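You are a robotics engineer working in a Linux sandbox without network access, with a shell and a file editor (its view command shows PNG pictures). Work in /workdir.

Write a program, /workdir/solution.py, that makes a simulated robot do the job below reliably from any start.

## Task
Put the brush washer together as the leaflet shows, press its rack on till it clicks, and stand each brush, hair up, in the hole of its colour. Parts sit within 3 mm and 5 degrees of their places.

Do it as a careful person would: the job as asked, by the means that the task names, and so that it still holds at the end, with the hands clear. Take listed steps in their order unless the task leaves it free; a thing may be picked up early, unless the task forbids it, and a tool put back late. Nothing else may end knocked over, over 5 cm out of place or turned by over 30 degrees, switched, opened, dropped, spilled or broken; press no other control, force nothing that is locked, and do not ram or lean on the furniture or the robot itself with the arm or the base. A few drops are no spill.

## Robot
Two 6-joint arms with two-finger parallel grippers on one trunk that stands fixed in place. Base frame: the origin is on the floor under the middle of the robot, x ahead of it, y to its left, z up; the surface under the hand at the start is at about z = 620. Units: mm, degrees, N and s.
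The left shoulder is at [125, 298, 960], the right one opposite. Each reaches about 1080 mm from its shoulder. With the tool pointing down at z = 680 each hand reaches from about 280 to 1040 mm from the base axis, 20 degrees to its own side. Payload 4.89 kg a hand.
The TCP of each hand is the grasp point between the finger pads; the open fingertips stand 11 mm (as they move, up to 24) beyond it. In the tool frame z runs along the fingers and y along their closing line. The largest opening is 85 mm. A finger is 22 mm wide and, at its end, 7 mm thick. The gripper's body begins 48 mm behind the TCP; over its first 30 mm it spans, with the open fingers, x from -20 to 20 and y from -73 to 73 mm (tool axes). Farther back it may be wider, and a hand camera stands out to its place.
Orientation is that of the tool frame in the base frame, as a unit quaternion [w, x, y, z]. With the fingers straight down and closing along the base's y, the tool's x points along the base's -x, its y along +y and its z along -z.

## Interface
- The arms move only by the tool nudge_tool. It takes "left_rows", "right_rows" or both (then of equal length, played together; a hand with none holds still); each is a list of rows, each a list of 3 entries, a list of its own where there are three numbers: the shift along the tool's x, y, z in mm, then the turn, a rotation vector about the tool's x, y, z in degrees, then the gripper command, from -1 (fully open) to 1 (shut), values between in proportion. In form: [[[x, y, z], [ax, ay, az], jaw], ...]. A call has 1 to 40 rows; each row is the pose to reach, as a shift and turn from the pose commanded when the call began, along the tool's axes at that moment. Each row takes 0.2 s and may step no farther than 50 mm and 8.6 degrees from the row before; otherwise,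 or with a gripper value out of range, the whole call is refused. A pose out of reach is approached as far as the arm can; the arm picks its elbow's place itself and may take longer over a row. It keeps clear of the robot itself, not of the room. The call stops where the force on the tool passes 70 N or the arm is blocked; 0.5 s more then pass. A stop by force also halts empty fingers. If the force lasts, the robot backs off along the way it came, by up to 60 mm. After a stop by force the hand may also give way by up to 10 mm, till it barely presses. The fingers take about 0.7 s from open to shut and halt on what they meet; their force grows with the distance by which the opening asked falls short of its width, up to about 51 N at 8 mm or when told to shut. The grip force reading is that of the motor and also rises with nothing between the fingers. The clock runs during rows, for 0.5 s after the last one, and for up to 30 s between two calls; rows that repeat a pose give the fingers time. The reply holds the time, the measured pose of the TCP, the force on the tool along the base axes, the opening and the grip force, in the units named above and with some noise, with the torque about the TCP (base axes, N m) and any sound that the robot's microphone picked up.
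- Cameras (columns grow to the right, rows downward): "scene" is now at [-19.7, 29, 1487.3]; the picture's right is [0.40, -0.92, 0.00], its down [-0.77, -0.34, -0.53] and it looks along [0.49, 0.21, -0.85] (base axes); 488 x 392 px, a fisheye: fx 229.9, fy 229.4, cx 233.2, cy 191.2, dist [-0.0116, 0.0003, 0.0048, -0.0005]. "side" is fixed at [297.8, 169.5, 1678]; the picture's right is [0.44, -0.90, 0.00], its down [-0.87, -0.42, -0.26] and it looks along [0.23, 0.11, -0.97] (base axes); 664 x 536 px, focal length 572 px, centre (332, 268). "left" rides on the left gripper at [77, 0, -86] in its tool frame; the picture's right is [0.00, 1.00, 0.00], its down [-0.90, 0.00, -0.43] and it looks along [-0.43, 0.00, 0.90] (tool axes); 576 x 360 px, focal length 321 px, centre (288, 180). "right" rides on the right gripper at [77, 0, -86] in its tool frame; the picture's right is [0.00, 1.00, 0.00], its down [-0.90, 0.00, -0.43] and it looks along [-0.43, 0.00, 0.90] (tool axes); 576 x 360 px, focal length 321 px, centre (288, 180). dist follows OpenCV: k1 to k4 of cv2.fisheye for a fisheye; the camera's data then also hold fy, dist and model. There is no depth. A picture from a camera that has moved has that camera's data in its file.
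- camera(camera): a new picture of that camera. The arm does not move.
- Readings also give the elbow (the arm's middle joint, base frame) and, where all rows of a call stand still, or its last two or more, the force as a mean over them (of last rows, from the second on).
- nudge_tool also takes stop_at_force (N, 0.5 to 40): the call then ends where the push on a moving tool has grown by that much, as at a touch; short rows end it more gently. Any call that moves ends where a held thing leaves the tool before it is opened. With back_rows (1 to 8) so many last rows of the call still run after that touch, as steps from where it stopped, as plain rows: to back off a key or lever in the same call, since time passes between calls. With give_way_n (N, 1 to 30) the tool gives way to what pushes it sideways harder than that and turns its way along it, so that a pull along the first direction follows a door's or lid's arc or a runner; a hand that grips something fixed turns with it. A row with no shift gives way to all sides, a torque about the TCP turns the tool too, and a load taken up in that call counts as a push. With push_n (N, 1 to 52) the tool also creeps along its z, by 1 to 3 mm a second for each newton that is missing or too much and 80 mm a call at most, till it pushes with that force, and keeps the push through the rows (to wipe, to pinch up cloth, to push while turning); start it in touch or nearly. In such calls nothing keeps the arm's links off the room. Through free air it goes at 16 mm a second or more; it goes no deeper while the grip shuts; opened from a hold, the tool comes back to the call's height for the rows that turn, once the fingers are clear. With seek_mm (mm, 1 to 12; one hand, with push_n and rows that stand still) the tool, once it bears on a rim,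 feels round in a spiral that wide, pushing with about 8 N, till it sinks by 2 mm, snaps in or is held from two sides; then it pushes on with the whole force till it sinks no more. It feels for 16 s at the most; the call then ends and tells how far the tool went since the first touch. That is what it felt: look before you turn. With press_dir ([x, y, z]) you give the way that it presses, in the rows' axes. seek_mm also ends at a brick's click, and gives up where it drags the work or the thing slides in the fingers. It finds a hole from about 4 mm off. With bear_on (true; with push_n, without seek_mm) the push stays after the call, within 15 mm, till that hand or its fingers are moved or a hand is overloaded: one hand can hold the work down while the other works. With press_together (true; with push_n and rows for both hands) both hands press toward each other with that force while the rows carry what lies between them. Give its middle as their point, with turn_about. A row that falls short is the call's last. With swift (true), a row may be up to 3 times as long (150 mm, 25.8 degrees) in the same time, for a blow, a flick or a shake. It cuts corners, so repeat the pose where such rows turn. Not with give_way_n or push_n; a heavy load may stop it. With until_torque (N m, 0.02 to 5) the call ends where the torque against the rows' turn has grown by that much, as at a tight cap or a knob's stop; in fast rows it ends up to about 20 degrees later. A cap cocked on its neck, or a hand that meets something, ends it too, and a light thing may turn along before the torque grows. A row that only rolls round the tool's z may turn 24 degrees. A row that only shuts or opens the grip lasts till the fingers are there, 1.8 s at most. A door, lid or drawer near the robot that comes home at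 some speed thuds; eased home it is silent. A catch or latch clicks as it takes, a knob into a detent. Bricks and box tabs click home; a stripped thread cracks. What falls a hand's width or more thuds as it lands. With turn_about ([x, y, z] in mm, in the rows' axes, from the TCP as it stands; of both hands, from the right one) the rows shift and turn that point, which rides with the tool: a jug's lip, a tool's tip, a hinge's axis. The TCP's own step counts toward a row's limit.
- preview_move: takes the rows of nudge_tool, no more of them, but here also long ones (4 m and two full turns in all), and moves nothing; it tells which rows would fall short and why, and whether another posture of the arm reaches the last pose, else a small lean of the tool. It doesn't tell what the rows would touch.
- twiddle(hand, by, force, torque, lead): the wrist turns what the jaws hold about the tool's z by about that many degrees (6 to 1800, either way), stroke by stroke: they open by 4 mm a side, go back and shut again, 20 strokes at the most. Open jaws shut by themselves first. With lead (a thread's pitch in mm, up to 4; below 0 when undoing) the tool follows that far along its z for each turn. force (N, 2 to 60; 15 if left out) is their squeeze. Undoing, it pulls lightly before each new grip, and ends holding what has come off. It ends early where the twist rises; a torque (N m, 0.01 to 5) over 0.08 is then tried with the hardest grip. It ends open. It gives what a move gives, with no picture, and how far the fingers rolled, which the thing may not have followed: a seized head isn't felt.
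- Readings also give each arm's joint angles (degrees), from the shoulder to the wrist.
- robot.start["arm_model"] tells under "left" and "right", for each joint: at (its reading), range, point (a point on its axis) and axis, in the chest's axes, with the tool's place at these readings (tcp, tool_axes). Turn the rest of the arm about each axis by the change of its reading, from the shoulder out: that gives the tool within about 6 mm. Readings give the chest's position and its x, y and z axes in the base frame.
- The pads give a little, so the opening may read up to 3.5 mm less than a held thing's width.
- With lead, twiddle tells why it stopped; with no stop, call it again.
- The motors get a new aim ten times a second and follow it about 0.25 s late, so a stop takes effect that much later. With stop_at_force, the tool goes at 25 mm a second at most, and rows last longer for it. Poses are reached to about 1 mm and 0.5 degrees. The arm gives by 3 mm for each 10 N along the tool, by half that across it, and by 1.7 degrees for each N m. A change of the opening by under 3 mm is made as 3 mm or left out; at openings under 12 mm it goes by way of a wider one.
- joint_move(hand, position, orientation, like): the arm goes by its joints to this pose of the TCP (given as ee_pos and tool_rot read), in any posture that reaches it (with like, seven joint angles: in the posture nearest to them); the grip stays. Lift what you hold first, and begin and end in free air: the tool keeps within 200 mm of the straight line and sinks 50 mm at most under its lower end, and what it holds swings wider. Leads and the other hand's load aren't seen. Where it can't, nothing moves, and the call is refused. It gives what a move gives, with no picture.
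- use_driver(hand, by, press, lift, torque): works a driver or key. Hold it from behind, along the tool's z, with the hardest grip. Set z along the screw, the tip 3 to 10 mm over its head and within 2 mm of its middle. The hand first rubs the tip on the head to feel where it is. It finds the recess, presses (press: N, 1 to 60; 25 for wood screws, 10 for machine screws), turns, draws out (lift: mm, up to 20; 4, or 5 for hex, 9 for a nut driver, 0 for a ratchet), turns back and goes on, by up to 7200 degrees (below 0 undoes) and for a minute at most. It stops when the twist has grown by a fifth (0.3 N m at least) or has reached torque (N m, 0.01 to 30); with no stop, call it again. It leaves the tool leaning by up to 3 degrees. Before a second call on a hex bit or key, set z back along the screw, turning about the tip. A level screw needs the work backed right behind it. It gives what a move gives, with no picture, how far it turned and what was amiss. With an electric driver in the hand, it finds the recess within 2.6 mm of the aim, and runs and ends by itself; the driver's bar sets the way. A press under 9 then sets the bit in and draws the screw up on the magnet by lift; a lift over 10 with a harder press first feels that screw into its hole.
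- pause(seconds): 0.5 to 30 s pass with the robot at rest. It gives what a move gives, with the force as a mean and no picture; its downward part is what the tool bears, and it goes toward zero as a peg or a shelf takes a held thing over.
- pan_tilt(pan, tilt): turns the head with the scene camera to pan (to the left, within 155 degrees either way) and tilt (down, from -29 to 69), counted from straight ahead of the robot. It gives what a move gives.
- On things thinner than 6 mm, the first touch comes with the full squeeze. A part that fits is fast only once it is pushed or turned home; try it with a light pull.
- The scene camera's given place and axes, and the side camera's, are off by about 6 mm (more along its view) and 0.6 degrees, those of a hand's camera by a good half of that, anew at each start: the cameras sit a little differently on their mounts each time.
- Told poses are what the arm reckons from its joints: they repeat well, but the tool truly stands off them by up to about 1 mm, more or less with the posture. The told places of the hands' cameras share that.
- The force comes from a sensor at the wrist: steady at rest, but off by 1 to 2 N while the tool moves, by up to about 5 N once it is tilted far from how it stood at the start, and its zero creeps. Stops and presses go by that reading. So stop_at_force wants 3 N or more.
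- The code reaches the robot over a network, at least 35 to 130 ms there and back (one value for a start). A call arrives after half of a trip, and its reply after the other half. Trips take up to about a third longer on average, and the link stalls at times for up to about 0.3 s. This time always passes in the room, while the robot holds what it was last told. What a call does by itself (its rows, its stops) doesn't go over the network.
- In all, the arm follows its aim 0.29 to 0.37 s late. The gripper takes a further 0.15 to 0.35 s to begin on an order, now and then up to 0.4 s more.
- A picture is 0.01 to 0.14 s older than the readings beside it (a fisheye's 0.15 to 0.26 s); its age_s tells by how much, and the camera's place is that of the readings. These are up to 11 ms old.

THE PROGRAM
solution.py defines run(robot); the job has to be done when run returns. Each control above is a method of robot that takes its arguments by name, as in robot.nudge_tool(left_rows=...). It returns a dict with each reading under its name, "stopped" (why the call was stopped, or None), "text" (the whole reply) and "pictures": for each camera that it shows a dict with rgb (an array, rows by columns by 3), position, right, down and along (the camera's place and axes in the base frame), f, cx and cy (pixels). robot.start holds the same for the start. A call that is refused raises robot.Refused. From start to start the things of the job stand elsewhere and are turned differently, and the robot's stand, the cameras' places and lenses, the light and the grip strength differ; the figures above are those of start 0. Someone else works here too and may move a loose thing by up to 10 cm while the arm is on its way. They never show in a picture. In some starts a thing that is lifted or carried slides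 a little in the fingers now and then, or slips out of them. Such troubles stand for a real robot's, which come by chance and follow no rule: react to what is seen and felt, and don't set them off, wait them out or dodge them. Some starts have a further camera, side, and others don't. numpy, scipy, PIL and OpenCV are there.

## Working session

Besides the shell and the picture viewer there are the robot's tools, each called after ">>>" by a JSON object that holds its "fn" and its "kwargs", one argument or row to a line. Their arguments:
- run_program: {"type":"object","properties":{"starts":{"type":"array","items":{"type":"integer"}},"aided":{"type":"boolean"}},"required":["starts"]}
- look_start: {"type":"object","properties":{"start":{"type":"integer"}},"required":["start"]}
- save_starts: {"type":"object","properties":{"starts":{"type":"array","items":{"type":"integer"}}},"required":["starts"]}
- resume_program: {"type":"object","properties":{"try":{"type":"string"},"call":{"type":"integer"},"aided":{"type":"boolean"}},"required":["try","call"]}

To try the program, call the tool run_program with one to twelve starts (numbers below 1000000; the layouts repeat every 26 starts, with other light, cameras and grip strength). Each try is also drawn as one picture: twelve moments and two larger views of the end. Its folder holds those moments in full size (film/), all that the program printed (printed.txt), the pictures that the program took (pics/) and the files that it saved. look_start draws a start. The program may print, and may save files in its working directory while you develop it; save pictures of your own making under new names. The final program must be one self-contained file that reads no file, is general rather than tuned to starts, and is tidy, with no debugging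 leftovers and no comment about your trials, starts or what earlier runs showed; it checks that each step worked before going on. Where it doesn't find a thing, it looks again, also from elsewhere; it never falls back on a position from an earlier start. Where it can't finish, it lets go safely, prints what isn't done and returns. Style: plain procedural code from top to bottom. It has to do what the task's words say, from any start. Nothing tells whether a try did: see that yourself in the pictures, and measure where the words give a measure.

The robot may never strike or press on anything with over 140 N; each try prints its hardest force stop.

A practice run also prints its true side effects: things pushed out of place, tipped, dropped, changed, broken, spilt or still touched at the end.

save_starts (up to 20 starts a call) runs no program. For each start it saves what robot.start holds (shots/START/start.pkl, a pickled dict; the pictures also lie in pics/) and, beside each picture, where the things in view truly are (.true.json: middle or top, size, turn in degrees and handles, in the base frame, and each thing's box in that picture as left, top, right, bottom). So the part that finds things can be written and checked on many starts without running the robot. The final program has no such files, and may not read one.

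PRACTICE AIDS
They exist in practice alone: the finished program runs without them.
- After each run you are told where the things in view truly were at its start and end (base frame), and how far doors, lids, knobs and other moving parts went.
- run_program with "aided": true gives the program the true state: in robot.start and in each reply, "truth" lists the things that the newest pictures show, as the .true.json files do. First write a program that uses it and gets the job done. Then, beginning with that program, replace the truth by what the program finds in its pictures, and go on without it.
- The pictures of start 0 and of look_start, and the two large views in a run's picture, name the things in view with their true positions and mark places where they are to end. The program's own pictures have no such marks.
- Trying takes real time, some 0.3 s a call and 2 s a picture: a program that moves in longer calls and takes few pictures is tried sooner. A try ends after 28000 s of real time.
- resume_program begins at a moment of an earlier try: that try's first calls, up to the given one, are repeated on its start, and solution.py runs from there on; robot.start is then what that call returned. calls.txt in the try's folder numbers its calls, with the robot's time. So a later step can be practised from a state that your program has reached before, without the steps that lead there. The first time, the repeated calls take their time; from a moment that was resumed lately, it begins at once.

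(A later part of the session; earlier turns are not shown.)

```bash
cd /workdir; cat dev/p3_see.py
```

```text
from p2_arm import *
# ---------------------------------------------------------------- pictures

HUES = {'grey': [(0, 0)], 'wood': [(0.155, -0.21)], 'red': [(0.9, -0.12)], 'yellow': [(0.21, -1.1)],
        'blue': [(-0.3, 0.42), (-0.13, 0.22)], 'teal': [(-0.8, -0.03), (-0.36, 0)],
        'green': [(-0.55, -0.5), (-0.32, -0.3)]}   # the log of red and of blue over green, in light and in shade
LOOSE = (5, 5, 6, 4, 4, 5)
AIM = 18   # the middle of what the fingers leave free of a picture lies this far off the tool's z


def told_eye(picture):
    T = shift(*picture['position'])
    T[:3, :3] = Rotation.from_matrix(np.c_[picture['right'], picture['down'], picture['along']]).as_matrix()
    return T


def colour_cast(camera, hues):
    """The tint that best lays grey and wood on the two commonest hues in all of a camera's pictures."""
    counts = np.histogram2d(*hues.T, bins=120, range=[[-0.6, 0.6]] * 2)[0]
    state.hue_counts[camera] = state.hue_counts.get(camera, 0) + counts
    common = np.log(cv2.GaussianBlur(state.hue_counts[camera], (0, 0), 3) + 1)
    tints = np.array(list(itertools.product(np.arange(-0.2, 0.21, 0.01), repeat=2)))
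    scores = sum(sample(common, (tints + HUES[colour])[:, ::-1] * 100 + 59.5) for colour in ('grey', 'wood'))
    return tints[np.argmax(scores - 25 * (tints ** 2).sum(1))]


def view_of(camera, picture):
    """A picture as a pinhole would see it, with the colour of each pixel and the robot as it stood."""
    rgb = picture['rgb']
    lens = np.array([[picture['f'], 0, picture['cx'] - 0.5], [0, picture.get('fy', picture['f']), picture['cy'] - 0.5],
                     [0, 0, 1]])
    if 'dist' in picture:
        model = cv2.fisheye if picture.get('model') == 'fisheye' else cv2
        straight = np.array([[picture['f'], 0, 400], [0, picture['f'], 300], [0, 0, 1]])
        maps = model.initUndistortRectifyMap(lens, picture['dist'], np.eye(3), straight, (800, 600), cv2.CV_32FC1)
        rgb, lens = cv2.remap(rgb, *maps, cv2.INTER_LINEAR), straight
    rgb = cv2.GaussianBlur(rgb.astype(np.float32), (0, 0), 0.6)
    view = SimpleNamespace(camera=camera, holder=tool(camera) if camera in HANDS else told_eye(picture), lens=lens,
                           rgb=rgb, size=np.array(rgb.shape[1::-1]))
    arms = np.concatenate([arm_now(hand, loaded=False) for hand in HANDS])
    view.arms = arms[np.linalg.norm(arms[:, :3] - eye(view)[:3, 3], axis=1) > arms[:, 3] + 25]
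    view.robot = robot_mask(view)
    logs = np.log(cv2.GaussianBlur(rgb, (0, 0), 0.6) + 8)
    hue = logs[..., ::2] - logs[..., 1:2]
    hue -= colour_cast(camera, hue[(rgb.min(-1) > 30) & (rgb.max(-1) < 240) & (view.robot == 0)])
    misses = [np.min([((hue - np.float32(h)) ** 2).sum(-1) for h in shades], axis=0) for shades in HUES.values()]
    nearest = np.argmin(misses, axis=0)
    view.colour = {name: np.uint8(nearest == k) for k, name in enumerate(HUES)}
    return view


def snap(camera):
    return view_of(camera, state.robot.camera(camera=camera)['pictures'][camera])


def eye(view):
    return view.holder @ state.mounts.get(view.camera, np.eye(4))


def project(view, points):
    p = apply(inv(eye(view)), points) @ view.lens.T
    return p[..., :2] / np.maximum(p[..., 2:], 1)


def on_plane(view, pixels, height):
    """Where the rays of these pixels meet a level plane."""
    C = eye(view)
    rays = (np.asarray(pixels) - view.lens[:2, 2]) / view.lens.diagonal()[:2] @ C[:3, :2].T + C[:3, 2]
    return C[:3, 3] + rays * (height - C[2, 3]) / np.minimum(rays[..., 2:], -1e-3)


def sample(image, pixels):
    flat = pixels.reshape(len(pixels), -1, 2).astype(np.float32)
    how = cv2.INTER_CUBIC if image.ndim == 3 else cv2.INTER_LINEAR
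    return cv2.remap(image.astype(np.float32), flat, None, how).reshape(pixels.shape[:-1] + image.shape[2:])


def silhouette(view, groups):
    """The pixels that convex bodies cover, each given by points."""
    mask = np.zeros(view.rgb.shape[:2], np.uint8)
    for pixels, depth in zip(project(view, groups), apply(inv(eye(view)), groups)[..., 2]):
        if (depth > 10).any():
            cv2.fillConvexPoly(mask, cv2.convexHull(np.int32(pixels[depth > 10] * 8)), 1, shift=3)
    return mask


def robot_mask(view):
    around = unit(lattice(np.array([box(-1, 1, -1, 1, -1, 1)]), 4))
    arms = view.arms[:, None, :3] + (view.arms[:, 3, None, None] + 5) * around
    return silhouette(view, arms) | silhouette(view, apply(state.chest, lattice(TRUNK[:1], 9)))


def things(without):
    """The name and pose of each part that has been seen, whether it is held or not."""
    held = {load[0]: tool(hand) @ load[1] for hand, load in state.held.items() if load}
    return {name: T for name, T in {**state.places, **held}.items() if name != without}


def screens(without):
    """The boxes that can hide a part."""
    solids = [(T, SHAPES[name]) for name, T in things(without).items()]
    return solids + [(state.chest, TRUNK[:1])] + (leaflet_solids() if state.leaflet is not None else [])


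def in_sight(points, origin, solids, balls=np.zeros((0, 4)), slack=3.0):
    """Which points can be seen from the origin. What lies within the slack of a point does not hide it."""
    rays, lengths = unit(origin - points), np.linalg.norm(origin - points, axis=1)[:, None]
    along = rays @ (balls[:, :3] - origin).T
    missed = ((balls[:, :3] - origin) ** 2).sum(1) - along ** 2 > (balls[:, 3] + 1) ** 2
    free = (missed | (along > 0) | (-along > lengths)).all(1)
    for T, boxes in solids:
        steps = (rays @ T[:3, :3] + 1e-9)[:, None, None]
        reach = (boxes + [[0.03], [-0.03]] - apply(inv(T), points)[:, None, None]) / steps
        enter, leave = reach.min(2).max(-1), reach.max(2).min(-1)
        free &= ~((leave > np.maximum(enter, slack)) & (enter < lengths)).any(1)
    return free


# ---------------------------------------------------------------- fitting a part's edges to pictures

def edge_clues(name, T, view, reach):
    """For each edge in sight: its place, its pull per mm, its weight, and the steps in the picture beside it."""
    C = eye(view)
    pieces = apply(T, edges(name, apply(inv(T), C[:3, 3])))
    ends = project(view, pieces)
    keep = (apply(inv(C), pieces)[..., 2].min(1) > 20) & ((ends > 3) & (ends < view.size - 4)).all((1, 2))
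    pieces = pieces[keep & (np.linalg.norm(ends[:, 1] - ends[:, 0], axis=1) > 2.5)]
    probes = (np.array([[0.85, 0.15], [0.15, 0.85]]) @ pieces).reshape(-1, 3)
    seen = in_sight(probes, C[:3, 3], screens(name), view.arms)
    if name not in BRUSHES:
        seen &= in_sight(probes, C[:3, 3], [(T, SHAPES[name])], slack=0)
    pieces = pieces[seen.reshape(-1, 2).all(1)]
    if len(pieces) < 3:
        return None
    ends, places = project(view, pieces), pieces.mean(1)
    mid, span = ends.mean(1), ends[:, 1] - ends[:, 0]
    normal = unit(span[:, ::-1] * [-1, 1])
    across = np.arange(-reach - 2, reach + 2.1, 0.5)
    spots = (mid[:, None, None] + span[:, None, None] * np.linspace(-0.35, 0.35, 5)[:, None, None]
             + normal[:, None, None] * across[:, None])
    profile, coloured = sample(view.rgb, spots).mean(1), sample(view.colour[COLOURS[name]], spots).mean(1)
    slope = np.linalg.norm(profile[:, 2:] - profile[:, :-2], axis=-1)
    before, here, after = slope[:, 2:-4], slope[:, 3:-3], slope[:, 4:-2]
    noise = 2 + 0.025 * profile[:, 4:-4].mean(-1)
    strength = (here >= before) * (here >= after) * here ** 2 / (here ** 2 + noise ** 2)
    cover = silhouette(view, apply(T, lumps(name)))
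    for side, share in ((-2, coloured[:, :-8]), (2, coloured[:, 8:])):
        inside = sample(cover, mid + side * normal)[:, None]
        strength *= inside * (0.15 + 0.85 * share) + (1 - inside) * (1 - 0.5 * share)
    offsets = across[4:-4] + np.clip(0.25 * (before - after) / np.minimum(before - 2 * here + after, -1e-6), -0.3, 0.3)
    best = np.argsort(-strength, axis=1)[:, :2 + int(reach) // 5]
    local = apply(inv(C), places)
    pull = np.c_[normal, -(normal * local[:, :2]).sum(1) / local[:, 2]] * view.lens[0, 0] / local[:, 2:] @ C[:3, :3].T
    weights = np.clip(np.linalg.norm(span, axis=1) / 14, 0.4, 1)
    return places, pull, weights, np.take_along_axis(offsets, best, 1), np.take_along_axis(strength, best, 1)


def leverage(frame, places, pull):
    """How many pixels each edge moves for each mm and each degree of a motion in this frame."""
    pull = pull @ frame[:3, :3]
    return np.c_[pull, np.radians(np.cross(apply(inv(frame), places), pull))]


def likeliest(J, weights, offsets, strengths, mean, spread, blur, starts):
    """The motion that lays most edges on steps in the picture, sought from several starts with a shrinking blur."""
    x = np.r_[np.zeros((1, len(mean))), state.random.normal(mean, spread, (starts, len(mean)))]
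    for sigma in np.geomspace(blur, 0.6, 7):
        shares = strengths * np.exp(-0.5 * ((offsets - (x @ J.T)[..., None]) / sigma) ** 2)
        total = shares.sum(-1) + 0.08
        scale = weights / total / sigma ** 2
        normal = (scale * shares.sum(-1))[:, None] * J.T @ J + np.diag(spread ** -2.0)
        x = np.linalg.solve(normal, ((scale * (shares * offsets).sum(-1)) @ J + mean / spread ** 2)[..., None])[..., 0]
    return x[np.argmax(np.log(total) @ weights - 0.5 * (((x - mean) / spread) ** 2).sum(1))]


def fit(name, T, views, spread, frame=None, calibrate=False):
    """Fits a part's pose to pictures. The spread tells how far it may be off, along and about the frame's axes.

    Gives the pose, the share of the edges that were found and their weight. It can refine the camera's mount too.
    """
    frame = level(T @ shift(*middle(name))) if frame is None else frame
    spread = np.r_[spread, np.repeat([2.5, 0.4] if calibrate else [1e-3, 1e-3], 3),
                   np.full(3 * len(views), 0.4 if len(views) > 1 else 1e-3)]
    x, first, hand = np.zeros(len(spread)), T, views[0].camera
    mount, views = state.mounts[hand], [SimpleNamespace(**vars(view)) for view in views]
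    holders = [view.holder for view in views]
    nearest = min(np.linalg.norm(eye(view)[:3, 3] - centre(name, T)) for view in views)
    doubt = (spread[:3].max() + spread[3:6].max() + spread[6]) * views[0].lens[0, 0] / nearest
    for reach, starts in ((int(np.clip(2 * doubt, 4, 30)), 40), (int(np.clip(doubt / 2, 3, 8)), 8), (3, 0), (2, 0)):
        rows = []
        for k, view in enumerate(views):
            clues = edge_clues(name, T, view, reach)
            if clues:
                own = np.kron(np.eye(len(views))[k], -clues[1])
                J = np.c_[leverage(frame @ pose(x[:6]), *clues[:2]), -leverage(eye(view), *clues[:2]), own]
                rows.append((J, *clues[2:]))
        if not rows:
            return SimpleNamespace(pose=first, share=0.0, weight=0.0, merit=0.0)
        J, weights, offsets, strengths = map(np.concatenate, zip(*rows))
        step = likeliest(J, weights, offsets, strengths, -x, spread, max(reach / 5, 0.8), starts)
        x += step
        T = frame @ pose(x[:6]) @ inv(frame) @ first
        state.mounts[hand] = mount @ pose(x[6:12] * calibrate)
        for view, holder, error in zip(views, holders, x[12:].reshape(-1, 3)):
            view.holder = shift(*error) @ holder
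    hits = (np.minimum(strengths / 0.3, 1) * (np.abs(offsets - (J @ step)[:, None]) < 1)).max(1)
    show(name, T, views, hits @ weights / weights.sum(), weights.sum(), x) #DEV
    return SimpleNamespace(pose=T, share=hits @ weights / weights.sum(), weight=weights.sum(),
                           merit=(hits - 0.5) @ weights)


# ---------------------------------------------------------------- finding things in pictures

def marks(boxes, count, colour, weight):
    """Points that should show a colour, or, with a weight below zero, should not."""
    return np.unique(lattice(np.array(boxes), count).reshape(-1, 3), axis=0), colour, weight


def scan(views, expected, frame, span):
    """The level pose near a frame at which the points of a thing best show their colours, and how well (0 to 1)."""
    terms = [(view, points, weight, cv2.GaussianBlur((2.0 * view.colour[colour] - 1) * (1 - view.robot), (0, 0), 1.5))
             for view in views for points, colour, weight in expected]
    tries = state.random.uniform(-1, 1, (8000, 3)) * span
    for narrow in (0.08, 0.04, 0.02, 0.01, 0.005):
        cos, sin = np.cos(np.radians(tries[:, 2:])), np.sin(np.radians(tries[:, 2:]))
        scores = 0
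        for view, points, weight, image in terms:
            x, y, z = points.T
            moved = np.stack([tries[:, :1] + cos * x - sin * y, tries[:, 1:2] + sin * x + cos * y, z + 0 * cos], -1)
            scores += weight * sample(image, project(view, apply(frame, moved))).mean(1)
        best = tries[np.argsort(-scores)[:30]]
        tries = np.r_[best, state.random.normal(np.repeat(best, 20, axis=0), narrow * np.array(span))]
    quality = scores.max() / sum(abs(weight) for _, _, weight in expected)
    return frame @ shift(*best[0, :2]) @ turn(z=best[0, 2]), quality


def scan_for_board(view):
    """A grey basin on a wooden table, with no wood to the table's sides."""
    top, sides = -BOARD_THICKNESS, (-1, 1)
    expected = [marks([box(-100, 42, -100, 100, 20, 68)], 4, 'grey', 2),
                marks([box(-195, 495, s * 400, s * 492, top, top) for s in sides], 4, 'wood', 2),
                marks([box(-90, 10, s * 135, s * 160, 40, 40) for s in sides], 3, 'wood', 1),
                marks([box(-195, -115, -120, 120, 0, 0), box(130, 170, -120, 120, 0, 0)], 4, 'wood', 1),
                marks([box(-100, 495, s * 508, s * 550, top, top) for s in sides], 4, 'wood', -2)]
    return scan([view], expected, shift(550, 0, TABLE_TOP + BOARD_THICKNESS), (400, 700, 80))


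def scan_for_leaflet(views):
    """A grey sheet that leans back, with wood before it and beside it."""
    lean, half = np.degrees(np.arctan2(LEAFLET_DEPTH / 2, LEAFLET_HEIGHT)), LEAFLET_WIDTH / 2
    face = shift(x=-LEAFLET_DEPTH / 2) @ turn(y=lean)
    expected = [marks([box(0, 0, 4 - half, half - 4, 3, 12), box(0, 0, 4 - half, half - 4, 30, 110)], 5, 'grey', 2),
                marks([box(0, 0, s * (half + 4), s * (half + 20), 0, 110) for s in (-1, 1)], 3, 'wood', 1),
                marks([box(-12, -3, -half, half, 0, 0)], 5, 'wood', 1)]
    expected = [(apply(face, points), colour, weight) for points, colour, weight in expected]
    return scan(views, expected, state.board @ shift(300, 0, -BOARD_THICKNESS), (80, 220, 20))


def patches_of(name, view):
    """The pixels where a part could show, and the numbered patches of its colour among them."""
    covered, grey = view.robot.copy(), COLOURS[name] == 'grey'
    for T, boxes in screens(name):
        if grey or boxes is not SHAPES['basin']:
            covered |= silhouette(view, apply(T, lattice(boxes, 9 if boxes.max() > 200 else 2)))
    ground = apply(inv(state.board), on_plane(view, np.dstack(np.meshgrid(*map(np.arange, view.size))), TABLE_TOP))
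    margin = -6 if grey else 100
    on_table = ((ground[..., :2] > BOARD[1, 0, :2] - margin) & (ground[..., :2] < BOARD[1, 1, :2] + margin)).all(-1)
    free = np.uint8(on_table) * (1 - cv2.dilate(covered, np.ones((5, 5))))
    coloured = cv2.morphologyEx(view.colour[COLOURS[name]] * free, cv2.MORPH_OPEN, np.ones((3, 3)))
    return free, cv2.connectedComponents(coloured)[1]


def slide_onto(name, T, view, free, patch, span):
    """Shifts a pose over the table to where its silhouette overlaps a patch most. Gives the overlap too."""
    cover = silhouette(view, apply(T, lumps(name)))
    u, v, w, h = cv2.boundingRect(cover)
    if w * h == 0:
        return 0.0, T
    window = (w + 2 * span, h + 2 * span), (u + (w - 1) / 2, v + (h - 1) / 2)
    both, shown = (cv2.matchTemplate(cv2.getRectSubPix(layer, *window), np.float32(cover[v:v + h, u:u + w]),
                                     cv2.TM_CCORR) for layer in (patch, free))
    _, overlap, _, offset = cv2.minMaxLoc(both / (0.7 * shown + 0.3 * cover.sum() + patch.sum() - both))
    here = centre(name, T)
    return overlap, shift(*on_plane(view, project(view, here) + offset - span, here[2]) - here) @ T


def search(name, view):
    """Resting poses whose silhouette fits a patch of the part's colour, each with its overlap, the best first."""
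    free, labels = patches_of(name, view)
    labels[[0, -1]], labels[:, [0, -1]], free[[0, -1]], free[:, [0, -1]] = 0, 0, 0, 0
    areas, free, found = np.bincount(labels.ravel()), np.float32(free), []
    floor = state.board[2, 3] + (RAIL_HEIGHT / 2 if name in BRUSHES else -2)
    for k in [k for k in 1 + np.argsort(-areas[1:])[:4] if areas[k] > 150]:
        patch, spot = np.float32(labels == k), np.argwhere(labels == k).mean(0)[::-1]
        poses = [shift(z=floor) @ turn(z=yaw) @ resting(name, roll) for roll in ROLLS[name] for yaw in range(0, 360, 10)]
        poses = [shift(*on_plane(view, spot, centre(name, T)[2])[:2]) @ T for T in poses]
        ranked = sorted((slide_onto(name, T, view, free, patch, 30) for T in poses), key=lambda entry: -entry[0])
        for n, (_, T) in enumerate(ranked[:8]):
            if all(apart(T, U)[1] > 25 for _, U in ranked[:n]):
                about = shift(*centre(name, T))
                found.append(max((slide_onto(name, about @ turn(z=yaw) @ inv(about) @ T, view, free, patch, 20)
                                  for yaw in range(-8, 9, 2)), key=lambda entry: entry[0]))
    return sorted(found, key=lambda entry: -entry[0])


def shown_share(name, T, view):
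    """The share of a part's outline box that is in the picture and that nothing known covers."""
    pixels = project(view, apply(T, lumps(name).reshape(-1, 3)))
    cover = silhouette(view, apply(T, lumps(name)))
    in_frame = ((pixels > -12) & (pixels < view.size + 12)).all()
    return in_frame * (cover * patches_of(name, view)[0]).sum() / max(cover.sum(), 1)


def ring_match(T, views):
    """How many of the rack's rings show their colour where this pose puts them, less those that do not."""
    total = 0.0
    for view, (colour, x) in itertools.product(views, RINGS.items()):
        points, origin = apply(T, circle([x, 0, RACK_TOP + 0.1], 9)[:, 0]), eye(view)[:3, 3]
        pixels = project(view, points)
        seen = in_sight(points, origin, screens('rack'), view.arms) & ((pixels > 0) & (pixels < view.size)).all(1)
        if unit(origin - points[0]) @ T[:3, 2] > 0.2:
            total += np.mean(seen * (1.5 * sample(view.colour[colour], pixels) - 0.5))
    return total


def lookalikes(name, T):
    """The pose, and the half turns of it that may be mistaken for it."""
    halves = {'long divider': 'z', 'scrub plate': 'z', 'rack': 'xyz', 'comb': '', 'short divider': '', 'basin': ''}
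    about = shift(z=HANDLE[-1, 0] / 2) if name in BRUSHES else shift(*middle(name) * [0, 0, 1])
    return [T] + [T @ about @ turn(**{axis: 180}) @ inv(about) for axis in halves.get(name, 'y')]


def best_fit(name, poses, views, spread):
    fits = [fit(name, T, views, spread) for T in poses]
    if name == 'rack':
        for result in fits:
            result.merit += 10 * ring_match(result.pose, views)
    return max(fits, key=lambda result: result.merit)


def spot(names, view):
    """Notes the places of those of the parts that a picture shows nearly whole."""
    found = [(overlap, name, T) for name in names for overlap, T in search(name, view) if overlap > 0.55]
    log('spot', [(name[:3], round(overlap, 2)) for overlap, name, _ in found]) #DEV
    for overlap, name, T in sorted(found, key=lambda entry: -entry[0]):
        if name not in state.places and shown_share(name, T, view) > 0.7:
            rivals = [U for rival, same, U in found if same == name and rival > overlap - 0.08
                      and np.linalg.norm(centre(name, U) - centre(name, T)) < 45]
            result = best_fit(name, rivals, [view], LOOSE)
            if result.share > 0.55:
                state.places[name] = result.pose
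```

```bash
cd /workdir; cat dev/p4_job.py
```

```text
from p3_see import *
# ---------------------------------------------------------------- looking

def cheapest(options, extra):
    """Yields options in the order of their whole cost. The extra cost is only worked out where it can matter."""
    waiting = []
    for n, (cost, option) in enumerate(sorted(options, key=lambda entry: entry[0]) + [(np.inf, None)]):
        while waiting and waiting[0][0] <= cost:
            yield heapq.heappop(waiting)[::2]
        total = np.inf if option is None else cost + extra(option)
        if total < np.inf:
            heapq.heappush(waiting, (total, n, option))


def parked(hand):
    return np.concatenate(arm_balls(hand, HOME, OPEN))


def strain(q):
    """A cost that grows as a joint nears the end of its range."""
    return np.inf if q is None else 3 / (np.minimum(q - JOINT_RANGE[0], JOINT_RANGE[1] - q).min() + 2)


def look(hands, points, distance, elevation, earlier=(), name=None):
    """Takes a picture of some points with one of the hands, from another side than the earlier pictures."""
    target, world, solids = points.mean(0), surroundings(), screens(name)
    neighbours = {hand: parked(other(hand)) for hand in hands}
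    before = [unit((target - eye(view)[:3, 3]) * [1, 1, 0]) for view in earlier]
    options = []
    for hand, heading, steeper, farther in itertools.product(hands, range(0, 360, 15), (0, 14, -14, -26, 28), (0, 60, 140)):
        T = shift(*target) @ turn(z=heading) @ turn(y=elevation + steeper - 90) @ DOWN @ shift(z=-distance - farther)
        T = T @ turn(y=AIM) @ shift(*-state.mounts[hand][:3, 3])
        q = solve(hand, T)
        if q is not None:
            alike = sum(max(side @ turn(z=heading)[:3, 0] + 0.3, 0) ** 2 for side in before)
            cost = np.abs(q - joints(hand)).mean() / 40 + abs(steeper) / 20 + farther / 80 + 3 * alike + strain(q)
            options.append((cost + (np.abs(joints(other(hand)) - HOME).max() > 5), (hand, T, q)))

    def hindrance(option):
        hand, T, q = option
        if clearance(hand, q, width(hand), state.held[hand], world, neighbours[hand]) < 22:
            return np.inf
        arms = np.concatenate([neighbours[hand], *arm_balls(hand, q, OPEN)[:3]])
        return 6 * (1 - in_sight(points, (T @ state.mounts[hand])[:3, 3], solids, arms).mean())

    for _, (hand, T, _) in itertools.islice(cheapest(options, hindrance), 6):
        go_home(other(hand))
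        if travel(hand, T):
            rest()
            return snap(hand)
    raise Trouble('there was no place to look from')


def look_at(hands, name, earlier=(), distance=240, elevation=60):
    points = part_balls(name)[:, :3]
    points = apply(state.places[name], points[::len(points) // 25 + 1])
    return look(hands, points - points.mean(0) + centre(name, state.places[name]), distance, elevation, earlier, name)


def set_basin(T):
    """Notes where the basin stands. What has been fitted to it goes along."""
    change = T @ inv(state.places['basin'])
    for name in ['basin'] + state.done:
        state.places[name] = change @ state.places[name]


def refit_basin(view):
    result = fit('basin', state.places['basin'], [view], (3, 3, 1, 0.2, 0.2, 1))
    if result.share < 0.6:
        raise Trouble('the basin was not where it had been')
    set_basin(result.pose)


def find_board():
    """Finds the table with the head's camera, turning the head until it shows."""
    view = view_of('scene', state.robot.start['pictures']['scene'])
    for pan in (0, 40, -40, 80, -80, None):
        state.board, quality = scan_for_board(view)
        log('board', twist(state.board), float(quality)) #DEV
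        if quality > 0.45:
            return view
        if pan is not None:
            state.reading = state.robot.pan_tilt(pan=pan, tilt=55)
            rest(1)
            view = snap('scene')
    raise Trouble('the table with the basin was not found')


def find_basin():
    """Looks for the basin where it was last seen. What has been fitted to it goes along."""
    last, views = state.places['basin'], []
    for _ in range(4):
        views.append(look_at(HANDS, 'basin', views, distance=400, elevation=72))
        fitted = {name: state.places.pop(name) for name in ['basin'] + state.done}
        spot(['basin'], views[-1])
        found = state.places.get('basin')
        state.places.update(fitted)
        if found is not None:
            return set_basin(shift(z=last[2, 3] - found[2, 3]) @ level(found))
    raise Trouble('the basin was not found')


def calibrate(hand):
    """Works out how a hand's camera sits on its mount, from pictures of the basin taken from several sides."""
    views, told = [], state.mounts[hand]
    for _ in range(6):
        views.append(look_at([hand], 'basin', views, distance=280, elevation=68))
        if len(views) >= 3:
            rough = fit('basin', state.places['basin'], views, (5, 5, 2, 0.2, 0.2, 1.5), calibrate=True)
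            result = fit('basin', rough.pose, views, (1, 1, 1, 0.1, 0.1, 0.5), calibrate=True)
            if result.share > 0.7:
                set_basin(result.pose)
                return views
            state.mounts[hand] = told
    raise Trouble(f'the pictures of the {hand} camera did not agree')


def survey(names):
    """Looks over the table, patch by patch and from changing sides, until these parts have been seen."""
    patches = [(0, 300), (0, -300), (150, -330), (150, 330), (-90, 300), (-90, -300), (0, 0), (170, 0)]
    views = {patch: [] for patch in patches}
    for x, y in patches * 2:
        missing = [name for name in STEPS if name not in things(None)]
        if not set(missing) & set(names):
            return
        points = apply(state.board, lattice(np.array([box(x - 90, x + 90, y - 130, y + 130, 90, 90)]), 3)[0])
        views[x, y].append(look(HANDS, points, 400, 72, views[x, y]))
        spot(missing, views[x, y][-1])


def inspect(name):
    """Looks closely at a loose part from two sides or more, to know its pose and which way round it lies."""
    views, hands = [], HANDS
    for _ in range(5):
        if name not in state.places:
            survey([name])
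            views, hands = [], HANDS
        if name not in state.places:
            break
        views.append(look_at(hands, name, views))
        hands = [views[-1].camera]
        result = best_fit(name, lookalikes(name, state.places[name]), views[-3:], LOOSE)
        if result.share < 0.65:
            del state.places[name]
            spot([name], views[-1])
            views = []
            continue
        state.places[name] = result.pose
        if len(views) > 1 and (name != 'rack' or ring_match(result.pose, views) > 1.5):
            return
    raise Trouble(f'the {name} could not be made out')


# ---------------------------------------------------------------- choosing grips

PINCHES = {   # the point between the pads, the axis along which they close, the width there, and a cost
    'long divider': [((x, 0, z), 'y', 4, cost) for x in (-35, 35) for z, cost in ((62, 0), (45, 1))]
                    + [((x, 0, 32.4), 'z', 65, abs(x) / 100) for x in (-61, 0, 61)],
    'short divider': [((x, 0, z), 'y', 4, cost) for x, z, cost in ((0, 62, 0), (-28, 48, 1), (28, 48, 1))]
                     + [((x, 0, 32.4), 'z', 65, 0) for x in (-35, 35)],
    'scrub plate': [((0, 26.4, 66), 'y', 6, 0), ((0, 26.4, 45), 'x', 28, 1)]
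                   + [((x, y, 3), 'z', 6, 1) for x in (-50, 50) for y in (-30, 30)],
    'comb': [((x, 0, 19), 'y', 8, abs(x) / 60) for x in (-55, -35, -18, 0, 18, 35, 55)]
            + [((x, 0, 15), 'z', 30, abs(x) / 100) for x in (-64, -18, 0, 18, 64)],
    'rack': [((x, 0, 48), 'y', 34, abs(x) / 20) for x in (-45, -25, -10, 0, 10, 25, 45)]
            + [((x, 0, 31), 'z', 62, abs(x) / 100) for x in (-58, -30, 0, 30, 58)],
    **{name: [((0, 0, z), 'y', 10.5, abs(z - 110) / 30) for z in (80, 95, 110, 125)] for name in BRUSHES}}
ENTRY = {'long divider': 65, 'short divider': 65, 'scrub plate': 65, 'comb': 11, 'rack': 7,
         **{name: RACK_TOP - HOLE_FLOOR for name in BRUSHES}}   # how high over its seat a part begins to go in
STANDOFF, HOVER = 45, 40


@lru_cache(None)
def grips(name):
    """The ways to hold a part: the tool's pose in the part's frame, the width, the opening on approach, a cost."""
    axes, found = {'x': turn(z=90), 'y': np.eye(4), 'z': turn(x=90)}, []
    for (point, axis, span, cost), angle, flip, depth, room in itertools.product(
            PINCHES[name], np.arange(0, 360, 7.5), (0, 180), (11, 7, 3.5, 1), (18, 9)):
        G = shift(*point) @ axes[axis] @ DOWN @ turn(y=angle) @ turn(z=flip) @ shift(z=depth - fingertip(span))
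        overhang = apply(inv(G), lattice(SHAPES[name]))[..., 0].max()
        cost += (11 - depth) / 5 + (room < 18) / 2 + max(overhang - 65, 0) / 50
        found.append(SimpleNamespace(pose=G, width=span, opening=min(span + room, OPEN), cost=cost))
    return found


def slant(T):
    """How far a tool pose is from pointing straight down."""
    return np.degrees(np.arccos(np.clip(-T[2, 2], -1, 1)))


def tightness(hand, checks, neighbour):
    """A cost for little room around the arm. Each check is a tool pose, an opening, a load and the surroundings."""
    cost = 0
    for T, opening, load, world in checks:
        q = solve(hand, T)
        gap = clearance(hand, q, opening, load, world, neighbour)
        if gap < 0.3:
            return np.inf
        cost = max(cost, 3 / gap + strain(q))
    return cost


def seats(name):
    """The poses in which a part may end, each with a cost."""
    if name in BRUSHES:
        hole = state.places['rack'] @ shift(BRUSHES[name], 0, HOLE_FLOOR)
        return [(hole @ turn(z=90 + roll), 0 if roll % 180 == 0 else 4) for roll in range(0, 360, 30)]
    return [(state.places['basin'] @ SEATS[name] @ turn(z=roll), 0) for roll in (0, 180)[:1 + (name in REVERSIBLE)]]


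def seat_planner(name):
    """Gives a function that tells, for a hand and a grip, the cost of its best seat and that seat's number."""
    options, bare = seats(name), surroundings(without=[name])
    fitted = [surroundings(more={name: seat}) for seat, _ in options]
    neighbours = {hand: parked(other(hand)) for hand in HANDS}

    def best_seat(hand, G, span):
        costs = []
        for (seat, cost), world in zip(options, fitted):
            T = seat @ G
            checks = [(T, span + 9, None, world), (T @ shift(z=-STANDOFF), span + 9, None, world),
                      (shift(z=ENTRY[name] + HOVER) @ T, span, (name, inv(G)), bare)]
            leaning = slant(T) / (45 if name in BRUSHES else 20)
            costs.append(np.inf if slant(T) > 65 else cost + leaning ** 2 + tightness(hand, checks, neighbours[hand]))
        return min(costs), int(np.argmin(costs))

    return best_seat


def pick_options(name, onward):
    """Yields the cost, the hand and the grip of the ways to pick up a part, with what follows counted in."""
    T, full, bare = state.places[name], surroundings(), surroundings(without=[name])
    neighbours = {hand: parked(other(hand)) for hand in HANDS}
    options = [(grip.cost + (slant(T @ grip.pose) / 40) ** 2 + np.abs(joints(other(hand)) - HOME).max().clip(0, 20) / 60,
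                (hand, grip)) for grip in grips(name) for hand in HANDS
               if slant(T @ grip.pose) < 62 and abs((T @ grip.pose)[2, 1]) < 0.7]

    def extra(option):
        hand, grip = option
        P = T @ grip.pose
        checks = [(P, grip.opening, None, full), (P, grip.width, None, bare), (shift(z=STANDOFF) @ P, grip.width, None, bare)]
        checks += [(P @ shift(z=-back), grip.opening, None, full) for back in (STANDOFF / 2, STANDOFF)]
        cost = onward(hand, grip) if solve(hand, P) is not None else np.inf
        return cost if cost == np.inf else cost + tightness(hand, checks, neighbours[hand])

    return cheapest(options, extra)


def plan_handover(giver, name, G, span):
    """A pose in the air for a held part and a grip there for the other hand, or None."""
    taker, bare, best_seat = other(giver), surroundings(without=[name]), seat_planner(name)
    part = np.array([inv(shift(*b.mean(0))) for b in SHAPES[name]])[:, :3].reshape(-1, 4).T, np.ptp(SHAPES[name], axis=1) / 2
    giving = np.concatenate([carry(G @ shift(z=-back), hand_balls(min(round(span) + 12, OPEN))) for back in (0, STANDOFF)])

    def extra(grip):
        taking = np.concatenate([carry(grip.pose @ shift(z=-back), hand_balls(round(grip.opening))) for back in (0, STANDOFF)])
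        if gap_to_things(taking, part) < 2 or gap_between(giving, taking) < 7:
            return np.inf
        return min(best_seat(taker, grip.pose, grip.width)[0], 30)

    options = [(grip.cost, grip) for grip in grips(name) if grip.opening > grip.width + 12 and grip.cost < 4
               and -0.6 < grip.pose[:3, 2] @ G[:3, 2] < 0.9]
    spots = [(height / 60 + 2 * (np.hypot(x, y) < 220) + abs(y) / 400, apply(state.board, (x, y, height)))
             for x in (-80, 0, 80) for y in range(-360, 361, 120) for height in (110, 160, 230, 320)]
    for cost, grip in itertools.islice(cheapest(options, extra), 25):
        upright = np.eye(4)
        upright[:3, :3] = Rotation.align_vectors([[0, 0, -1]], [unit(G[:3, 2] + grip.pose[:3, 2])])[0].as_matrix()

        def crowding(T):
            held, taking = T @ G, T @ grip.pose
            q = solve(giver, held)
            if q is None or solve(taker, taking) is None:
                return np.inf
            arm = np.concatenate(arm_balls(giver, q, span)[:5])
            checks = [(held, span, (name, inv(G)), bare), (held @ shift(z=-STANDOFF), OPEN, None, bare)]
            return 8 * (tightness(giver, checks, parked(taker))
                        + tightness(taker, [(taking @ shift(z=-back), OPEN, None, bare) for back in (0, STANDOFF)], arm))

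        poses = [(price, shift(*place) @ turn(z=yaw) @ upright @ shift(*-middle(name)))
                 for price, place in spots for yaw in range(0, 360, 30)]
        price, T = next(cheapest(poses, crowding), (np.inf, None))
        if price < 14:
            return SimpleNamespace(pose=T, grip=grip, cost=cost + price / 4)
    return None


# ---------------------------------------------------------------- taking and handing over

def holder_of(name):
    return next((hand for hand, load in state.held.items() if load and load[0] == name), None)


def take(hand, name, grip):
    """Comes up to a part, looks once more, and grips it."""
    set_fingers(hand, grip.opening)
    if not travel(hand, things(None)[name] @ grip.pose @ shift(z=-STANDOFF)):
        return False
    rest()
    result = fit(name, things(None)[name], [snap(hand)], (2, 2, 2, 1, 1, 1))
    if result.share < 0.55 and result.weight > 4:
        raise Trouble(f'the {name} was no longer where it had been')
    goal = result.pose @ grip.pose
    stopped = (move(hand, goal @ shift(z=-STANDOFF)) or move(hand, goal @ shift(z=-4), 5, stop_at_force=6)
               or move(hand, goal, 1, stop_at_force=5))
    if stopped:
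        move(hand, tool(hand) @ shift(z=-1.5))
    if apart(tool(hand), goal)[0] < 5:
        set_fingers(hand, 0)
    if abs(width(hand) - grip.width + 1) > 3 or state.opening[hand]:
        set_fingers(hand, grip.opening)
        move(hand, goal @ shift(z=-STANDOFF))
        raise Trouble(f'the {name} was not gripped')
    G = inv(result.pose) @ tool(hand)
    error = twist(inv(grip.pose) @ G) * [1, 0, 1, 0, 1, 0]
    state.held[hand], state.spans[hand] = (name, inv(grip.pose @ pose(error))), grip.width
    state.places.pop(name, None)
    return True


def let_go(hand, room=9):
    """Opens the fingers a little and draws them back."""
    name, H = state.held[hand]
    if not holder_of_other(hand, name):
        state.places[name] = tool(hand) @ H
    state.held[hand] = None
    set_fingers(hand, min(state.spans[hand] + room, OPEN))
    move(hand, state.aim[hand] @ shift(z=-STANDOFF), 8)


def holder_of_other(hand, name):
    return state.held[other(hand)] and state.held[other(hand)][0] == name


def fetch(name):
    """Picks a part up, if possible so that the same hand can put it in its place."""
    inspect(name)
    best_seat = seat_planner(name)
    direct = pick_options(name, lambda hand, grip: best_seat(hand, grip.pose, grip.width)[0])
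    direct = itertools.takewhile(lambda entry: entry[0] < 25, itertools.islice(direct, 4))
    indirect = (entry for entry in itertools.islice(pick_options(name, lambda hand, grip: 0), 0, 60)
                if plan_handover(entry[1][0], name, entry[1][1].pose, entry[1][1].width))
    for cost, (hand, grip) in itertools.chain(direct, indirect):
        log('pick', name, hand, float(cost), twist(grip.pose), grip.opening) #DEV
        go_home(other(hand))
        if take(hand, name, grip):
            stopped = move(hand, shift(z=STANDOFF) @ state.aim[hand], 5, stop_at_force=30)
            if stopped:
                raise Trouble(f'the {name} could not be lifted: {stopped}')
            return
    raise Trouble(f'there was no way to pick up the {name}')


def check_hold(hand, view, spread=3):
    """Sees how the part lies between the fingers; it can slide and turn along the pads."""
    name, H = state.held[hand]
    result = fit(name, view.holder @ H, [view], (spread, 0.5, spread, 0.4, spread, 0.4), frame=view.holder)
    if result.share < 0.55:
        result = fit(name, view.holder @ H, [view], (10, 0.5, 10, 0.4, 12, 0.4), frame=view.holder)
    if result.share < 0.55:
        raise Trouble(f'the {name} could not be made out in the hand')
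    state.held[hand] = name, inv(view.holder) @ result.pose
    log('hold', name, twist(inv(H) @ state.held[hand][1])) #DEV


def hand_over(giver):
    name, H = state.held[giver]
    plan, taker = plan_handover(giver, name, inv(H), state.spans[giver]), other(giver)
    if plan is None:
        raise Trouble(f'there was no way to pass the {name} to the other hand')
    log('handover', name, giver, float(plan.cost), twist(inv(state.board) @ plan.pose), twist(plan.grip.pose)) #DEV
    go_home(taker)
    if travel(giver, plan.pose @ inv(H)):
        rest()
        check_hold(giver, snap(giver))
        if take(taker, name, plan.grip):
            let_go(giver, room=12)
            return go_home(giver)
    raise Trouble(f'the arms could not meet to pass the {name}')


# ---------------------------------------------------------------- putting parts in

def put_in(hand, name, number):
    def seat():
        return seats(name)[number][0]

    def over(height, x=0, y=0, yaw=0):
        return seat() @ shift(x, y, height) @ turn(z=yaw) @ inv(state.held[hand][1])

    def offset():
        return twist(inv(seat()) @ tool(hand) @ state.held[hand][1])

    entry = ENTRY[name]
    go_home(other(hand))
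    if name in BRUSHES:
        view = look_at([hand], 'basin', distance=300, elevation=65)
        refit_basin(view)
        check_hold(hand, view)
    if not travel(hand, over(entry + HOVER)):
        raise Trouble(f'the {name} could not be brought over its place')
    for height in (entry + 7, entry + 3):
        rest()
        view = snap(hand)
        check_hold(hand, view)
        if name not in BRUSHES:
            refit_basin(view)
        log('offset', offset()) #DEV
        if move(hand, over(height), 5, stop_at_force=6):
            raise Trouble(f'the {name} touched something over its place')
    log('offset', offset()) #DEV
    stopped = move(hand, over(entry - 4), 0.7, stop_at_force=4)
    log('entry', offset()) #DEV
    if stopped:
        down = (-seat()[:3, 2] @ tool(hand)[:3, :3]).tolist()
        nudge(hand, [state.aim[hand]] * 2, push_n=8, seek_mm=3, press_dir=down)
        log('sought', offset()) #DEV
    if offset()[2] > 4:
        move(hand, shift(z=3 - offset()[2]) @ state.aim[hand], 4, stop_at_force=10)
    log('down', offset()) #DEV
    move(hand, shift(z=-4 - offset()[2]) @ state.aim[hand], 0.7, stop_at_force=6)
    log('seated', offset()) #DEV
    if name == 'rack':
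        down = (-seat()[:3, 2] @ tool(hand)[:3, :3]).tolist()
        for push in (15, 30, 45):
            nudge(hand, [state.aim[hand]] * 10, push_n=push, press_dir=down)
            log('pressed', offset()) #DEV
            if 'click' in state.reading['text']:
                break
    if offset()[2] > 3:
        raise Trouble(f'the {name} did not go in')
    move(hand, tool(hand))
    let_go(hand)
    state.places[name] = seat()
    state.done.append(name)
    rest()
    fit(name, seat(), [snap(hand)], (2, 2, 2, 1, 1, 1)) #DEV


def fit_part(name):
    if not holder_of(name):
        fetch(name)
    for _ in range(3):
        hand = holder_of(name)
        cost, number = seat_planner(name)(hand, inv(state.held[hand][1]), state.spans[hand])
        if cost < 25:
            return put_in(hand, name, number)
        hand_over(hand)
    raise Trouble(f'no grip was found to put the {name} in its place')


# ---------------------------------------------------------------- the job

def begin(robot):
    start = robot.start
    state.robot, state.reading, state.random = robot, start, np.random.default_rng(0)
    state.chest = shift(*start['chest position'])
    state.shoulders = {hand: state.chest @ shift(*start['arm_model'][hand]['point'][0]) for hand in HANDS}
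    state.mounts = {hand: inv(tool(hand)) @ told_eye(start['pictures'][hand]) for hand in HANDS}
    state.aim = {hand: tool(hand) for hand in HANDS}
    state.opening, state.held, state.spans = dict.fromkeys(HANDS, OPEN), dict.fromkeys(HANDS), {}
    state.places, state.done, state.hue_counts, state.leaflet, state.surveyed = {}, [], {}, None, False


def get_bearings():
    scene = find_board()
    for hand in HANDS:
        take_working_posture(hand)
    state.places['basin'] = state.board
    find_basin()
    views = [view for hand in HANDS for view in calibrate(hand)]
    state.board = level(state.places['basin'])
    points = apply(state.board, [[210, y, 30] for y in (-200, 0, 200)])
    state.leaflet = scan_for_leaflet([scene, look(HANDS, points, 480, 55), *views])[0]
    log('leaflet', twist(inv(state.board) @ state.leaflet)) #DEV
    survey(STEPS)
    state.surveyed = True


def run(robot):
    robot = counted(robot) #DEV
    begin(robot)
    try:
        get_bearings()
        for name in STEPS:
            log('=====', name) #DEV
            fit_part(name)
        for hand in HANDS:
            go_home(hand)
    except Trouble as trouble:
        print('Not done:', trouble)
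```

```bash
cd /workdir; ls runs/010_start0 | head -150 | tr '\n' ' '; echo; tail -60 runs/010_start0/log.txt | cut -c1-330; tail -20 runs/010_start0/calls.txt | cut -c1-250
```

```text
c004.pkl c007.pkl c010.pkl c014.pkl c019.pkl c022.pkl c026.pkl c029.pkl c033.pkl c036.pkl c039.pkl c042.pkl c047.pkl c055.pkl c058.pkl c067.pkl c070.pkl c073.pkl c078.pkl c086.pkl c089.pkl calls.txt f001.jpg f002.jpg f003.jpg f004.jpg f005.jpg f006.jpg f007.jpg f008.jpg f009.jpg f010.jpg f011.jpg f012.jpg f013.jpg f014.jpg f015.jpg f016.jpg f017.jpg f018.jpg f019.jpg f020.jpg f021.jpg f022.jpg f023.jpg f024.jpg f025.jpg f026.jpg f027.jpg f028.jpg f029.jpg f030.jpg f031.jpg f032.jpg f033.jpg f034.jpg f035.jpg f036.jpg f037.jpg f038.jpg f039.jpg f040.jpg f041.jpg film film.png log.txt pics printed.txt solution.py 
 126.6 c55 hold long divider [ 0.43  0.1  -0.34 -0.06 -0.17 -0.1 ]
 126.6 c55   fit 31 basin 1 share 0.98 w 159 x [ 0.15  0.83 -0.91  0.03  0.09  0.14] at [637.39 200.13 627.47  -0.07  -0.    -0.06]
 126.6 c55 offset [ -0.04  -0.24 105.44   0.01  -0.33  -0.26]
 128.8 c56 nudge left 7 {'stop_at_force': 6} off 0.40 0.42 [0.1 0.  0.6] 4.00 None left joints allow a turn about the tool's z of: [180.0, -160.0]
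 129.9 c58 snap left cpu 8.43
 129.9 c58   fit 32 long divider 1 share 0.94 w 21 x [-0.05  0.02  0.05  0.05  0.08  0.01] at [607.89 199.8  705.02  -0.11  -0.25  -0.34]
 129.9 c58 hold long divider [-0.06 -0.05 -0.09 -0.05  0.08 -0.01]
 129.9 c58   fit 33 basin 1 share 0.97 w 150 x [-0.01 -0.07  0.03  0.02  0.08  0.  ] at [637.34 200.07 627.5   -0.05   0.08  -0.06]
 129.9 c58 offset [ 0.05 -0.37 72.47 -0.06 -0.33 -0.28]
 130.9 c59 nudge left 1 {'stop_at_force': 6} off 0.70 0.43 [-0.1  0.3  0.4] 4.00 None left joints allow a turn about the tool's z of: [180.0, -160.0]
 130.9 c59 offset [-0.04 -0.27 68.67 -0.06 -0.33 -0.28]
 133.5 c60 nudge left 10 {'stop_at_force': 4} off 0.50 0.43 [0.  0.3 0.3] 4.00 None left joints allow a turn about the tool's z of: [180.0, -160.0]
 133.5 c60 entry [ 0.66  0.04 61.48 -0.06 -0.33 -0.28]
 137.2 c61 nudge left 15 {'stop_at_force': 10} off 0.60 0.38 [-0.1 -0.4  0.1] 4.00 None left joints allow a turn about the tool's z of: [180.0, -160.0]
 137.2 c61 down [ 0.54 -0.12  3.28 -0.06 -0.33  0.18]
 139.7 c62 nudge left 11 {'stop_at_force': 6} off 5.20 0.28 [-0.2  0.1  0.2] 4.00 stopped in row 9 (left hand): the force on the tool changed by as much as was asked; the commanded pose now lies on the row's line, as far along as the tool got left joints allow a turn about the tool's z of: [180.0, -160.0] | stopped in row 9 (lef
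 139.7 c62 seated [ 0.69  0.08  0.6  -0.06 -0.21  0.18]
 140.5 c63 nudge left 1 {} off 0.10 0.00 [-0.8  0.6  0.2] 4.00 None left joints allow a turn about the tool's z of: [180.0, -160.0]
 142.1 c64 nudge left 3 {} off 0.10 0.00 [-0.1  0.3  0.3] 12.80 None left joints allow a turn about the tool's z of: [180.0, -160.0]
 143.9 c65 nudge left 6 {} off 0.30 0.11 [-0.4 -0.3  0. ] 12.80 None left joints allow a turn about the tool's z of: [180.0, -160.0]
 145.0 c67 snap left cpu 8.64
 145.0 c67   fit 34 long divider 1 share 0.95 w 37 x [ 0.03 -0.25  0.98  0.1  -0.06  0.16] at [607.81 199.93 633.53   0.05   0.01   0.09]
 145.0 c67 ===== short divider
 147.8 c68 nudge left 10 {} off 0.80 0.37 [-0.4  0.   0.4] 12.80 None left joints allow a turn about the tool's z of: [190.0, -150.0]
 148.9 c70 snap left cpu 8.83
 148.9 c70   fit 35 short divider 1 share 0.94 w 42 x [-0.27 -0.08  1.62  0.31 -0.01  0.11] at [633.08 439.99 631.49  -0.21  -0.45  89.8 ]
 153.9 c71 nudge left 21 {} off 1.40 0.44 [-0.6 -0.3  0.3] 12.80 None left joints allow a turn about the tool's z of: [70.0, -270.0]
 154.9 c73 snap left cpu 9.00
 154.9 c73   fit 36 short divider 2 share 0.91 w 80 x [ 0.06 -0.09 -0.42  0.29  0.07  0.02] at [632.96 440.   631.07  -0.04  -0.17  89.81]
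 154.9 c73 pick short divider left 1.10 [ -0.     0.    75.39   0.   180.     0.  ] 22
 157.3 c74 nudge left 3 {} off 1.20 0.39 [-0.4 -0.4  0.7] 22.00 None left joints allow a turn about the tool's z of: [70.0, -270.0]
 161.9 c75 nudge left 20 {} off 1.30 0.33 [-0.5 -0.3  1.3] 22.00 None left joints allow a turn about the tool's z of: [190.0, -160.0]
 164.8 c76 nudge left 11 {} off 0.40 0.34 [-1.  -0.1  0.7] 22.00 None left joints allow a turn about the tool's z of: [250.0, -100.0]
 165.8 c78 snap left cpu 9.70
 165.8 c78   fit 37 short divider 1 share 0.99 w 27 x [ 0.16  0.31  0.18 -0.04 -0.03 -0.11] at [632.68 440.18 631.26  -0.04  -0.22  89.71]
 166.8 c79 nudge left 1 {} off 0.80 0.30 [-0.7 -0.3  0.5] 22.00 None left joints allow a turn about the tool's z of: [250.0, -100.0]
 169.2 c80 nudge left 9 {'stop_at_force': 6} off 1.00 0.30 [-0.2 -0.3  0.6] 22.00 None left joints allow a turn about the tool's z of: [250.0, -100.0]
 170.6 c81 nudge left 4 {'stop_at_force': 5} off 1.30 0.30 [-0.6 -0.5  0.9] 22.00 None left joints allow a turn about the tool's z of: [250.0, -100.0]
 172.4 c82 nudge left 3 {} off 1.30 0.30 [-0.5 -0.3  0.9] 4.00 None left joints allow a turn about the tool's z of: [250.0, -100.0]
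 174.8 c83 nudge left 9 {'stop_at_force': 30} off 0.80 0.30 [-0.1 -0.1 -0.4] 4.00 None left joints allow a turn about the tool's z of: [250.0, -100.0]
 179.9 c84 nudge left 22 {} off 0.40 0.38 [-0.1  0.6  0.3] 4.00 None left joints allow a turn about the tool's z of: [270.0, -70.0]
 180.9 c86 snap left cpu 9.86
 180.9 c86   fit 38 short divider 1 share 0.77 w 22 x [-0.74  0.37  0.88 -0.07 -0.81 -0.03] at [607.24 150.6  736.4    0.84  -0.61  89.63]
 180.9 c86 hold short divider [ 1.81  0.47 -0.87  0.07 -0.81  0.03]
 180.9 c86   fit 39 basin 1 share 0.89 w 189 x [ 0.03  0.1   0.03  0.1  -0.14 -0.11] at [637.45 200.24 627.53   0.05  -0.06  -0.17]
 180.9 c86 offset [  1.96   0.34 103.94   0.21  -0.88  -0.2 ]
 183.2 c87 nudge left 7 {'stop_at_force': 6} off 0.40 0.45 [0.2 0.4 0.1] 4.00 None left joints allow a turn about the tool's z of: [270.0, -70.0]
 184.2 c89 snap left cpu 10.06
 184.2 c89   fit 40 short divider 1 share 0.72 w 26 x [-1.06  0.19  1.49  0.14  0.78 -0.36] at [607.12 149.03 702.87  -0.39   0.41  90.07]
 184.2 c89 hold short divider [-0.01  0.01 -1.51 -0.14  0.78  0.36]
 184.2 c89   fit 41 basin 1 share 0.86 w 161 x [ 0.24 -0.14  0.39  0.02 -0.06 -0.05] at [637.73 200.11 627.92   0.07  -0.12  -0.22]
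 184.2 c89 offset [ 0.49  0.65 70.08  0.13  0.58  0.3 ]
 185.3 c90 nudge left 1 {'stop_at_force': 6} off 0.40 0.36 [0.1 0.2 0.3] 4.00 None left joints allow a turn about the tool's z of: [270.0, -70.0]
 185.3 c90 offset [ 0.16  0.56 67.69  0.29  0.09 -0.19]
 187.9 c91 nudge left 10 {'stop_at_force': 4} off 0.60 0.50 [0.  0.  0.4] 4.00 None left joints allow a turn about the tool's z of: [270.0, -70.0]
 187.9 c91 entry [ 0.35  0.59 60.6   0.46  0.09 -0.19]
 191.1 c92 nudge left 15 {'stop_at_force': 10} off 17.50 0.27 [-0.7  0.1  0.7] 4.00 stopped in row 13 (left hand): the force on the tool changed by as much as was asked; the commanded pose now lies on the row's line, as far along as the tool got left joints allow a turn about the tool's z of: [270.0, -70.0] | stopped in row 13 (
 191.1 c92 down [ 0.53 -0.4  20.9  -0.11 -0.15 -0.19]
 192.6 c93 nudge left 36 {'stop_at_force': 6} off 24.90 0.00 [-0.1  0.1  0.1] 4.00 stopped in row 5 (left hand): the force on the tool changed by as much as was asked; the commanded pose now lies on the row's line, as far along as the tool got left joints allow a turn about the tool's z of: [270.0, -70.0] | stopped in row 5 (lef
 192.6 c93 seated [ 0.33 -0.   20.9  -0.11 -0.15 -0.19]
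74 157.3 s nudge_tool
75 161.9 s nudge_tool
76 164.8 s nudge_tool
77 165.8 s pause
78 165.8 s camera
79 166.8 s nudge_tool
80 169.2 s nudge_tool
81 170.6 s nudge_tool
82 172.4 s nudge_tool
83 174.8 s nudge_tool
84 179.9 s nudge_tool
85 180.9 s pause
86 180.9 s camera
87 183.2 s nudge_tool
88 184.2 s pause
89 184.2 s camera
90 185.3 s nudge_tool
91 187.9 s nudge_tool
92 191.1 s nudge_tool
93 192.6 s nudge_tool
```

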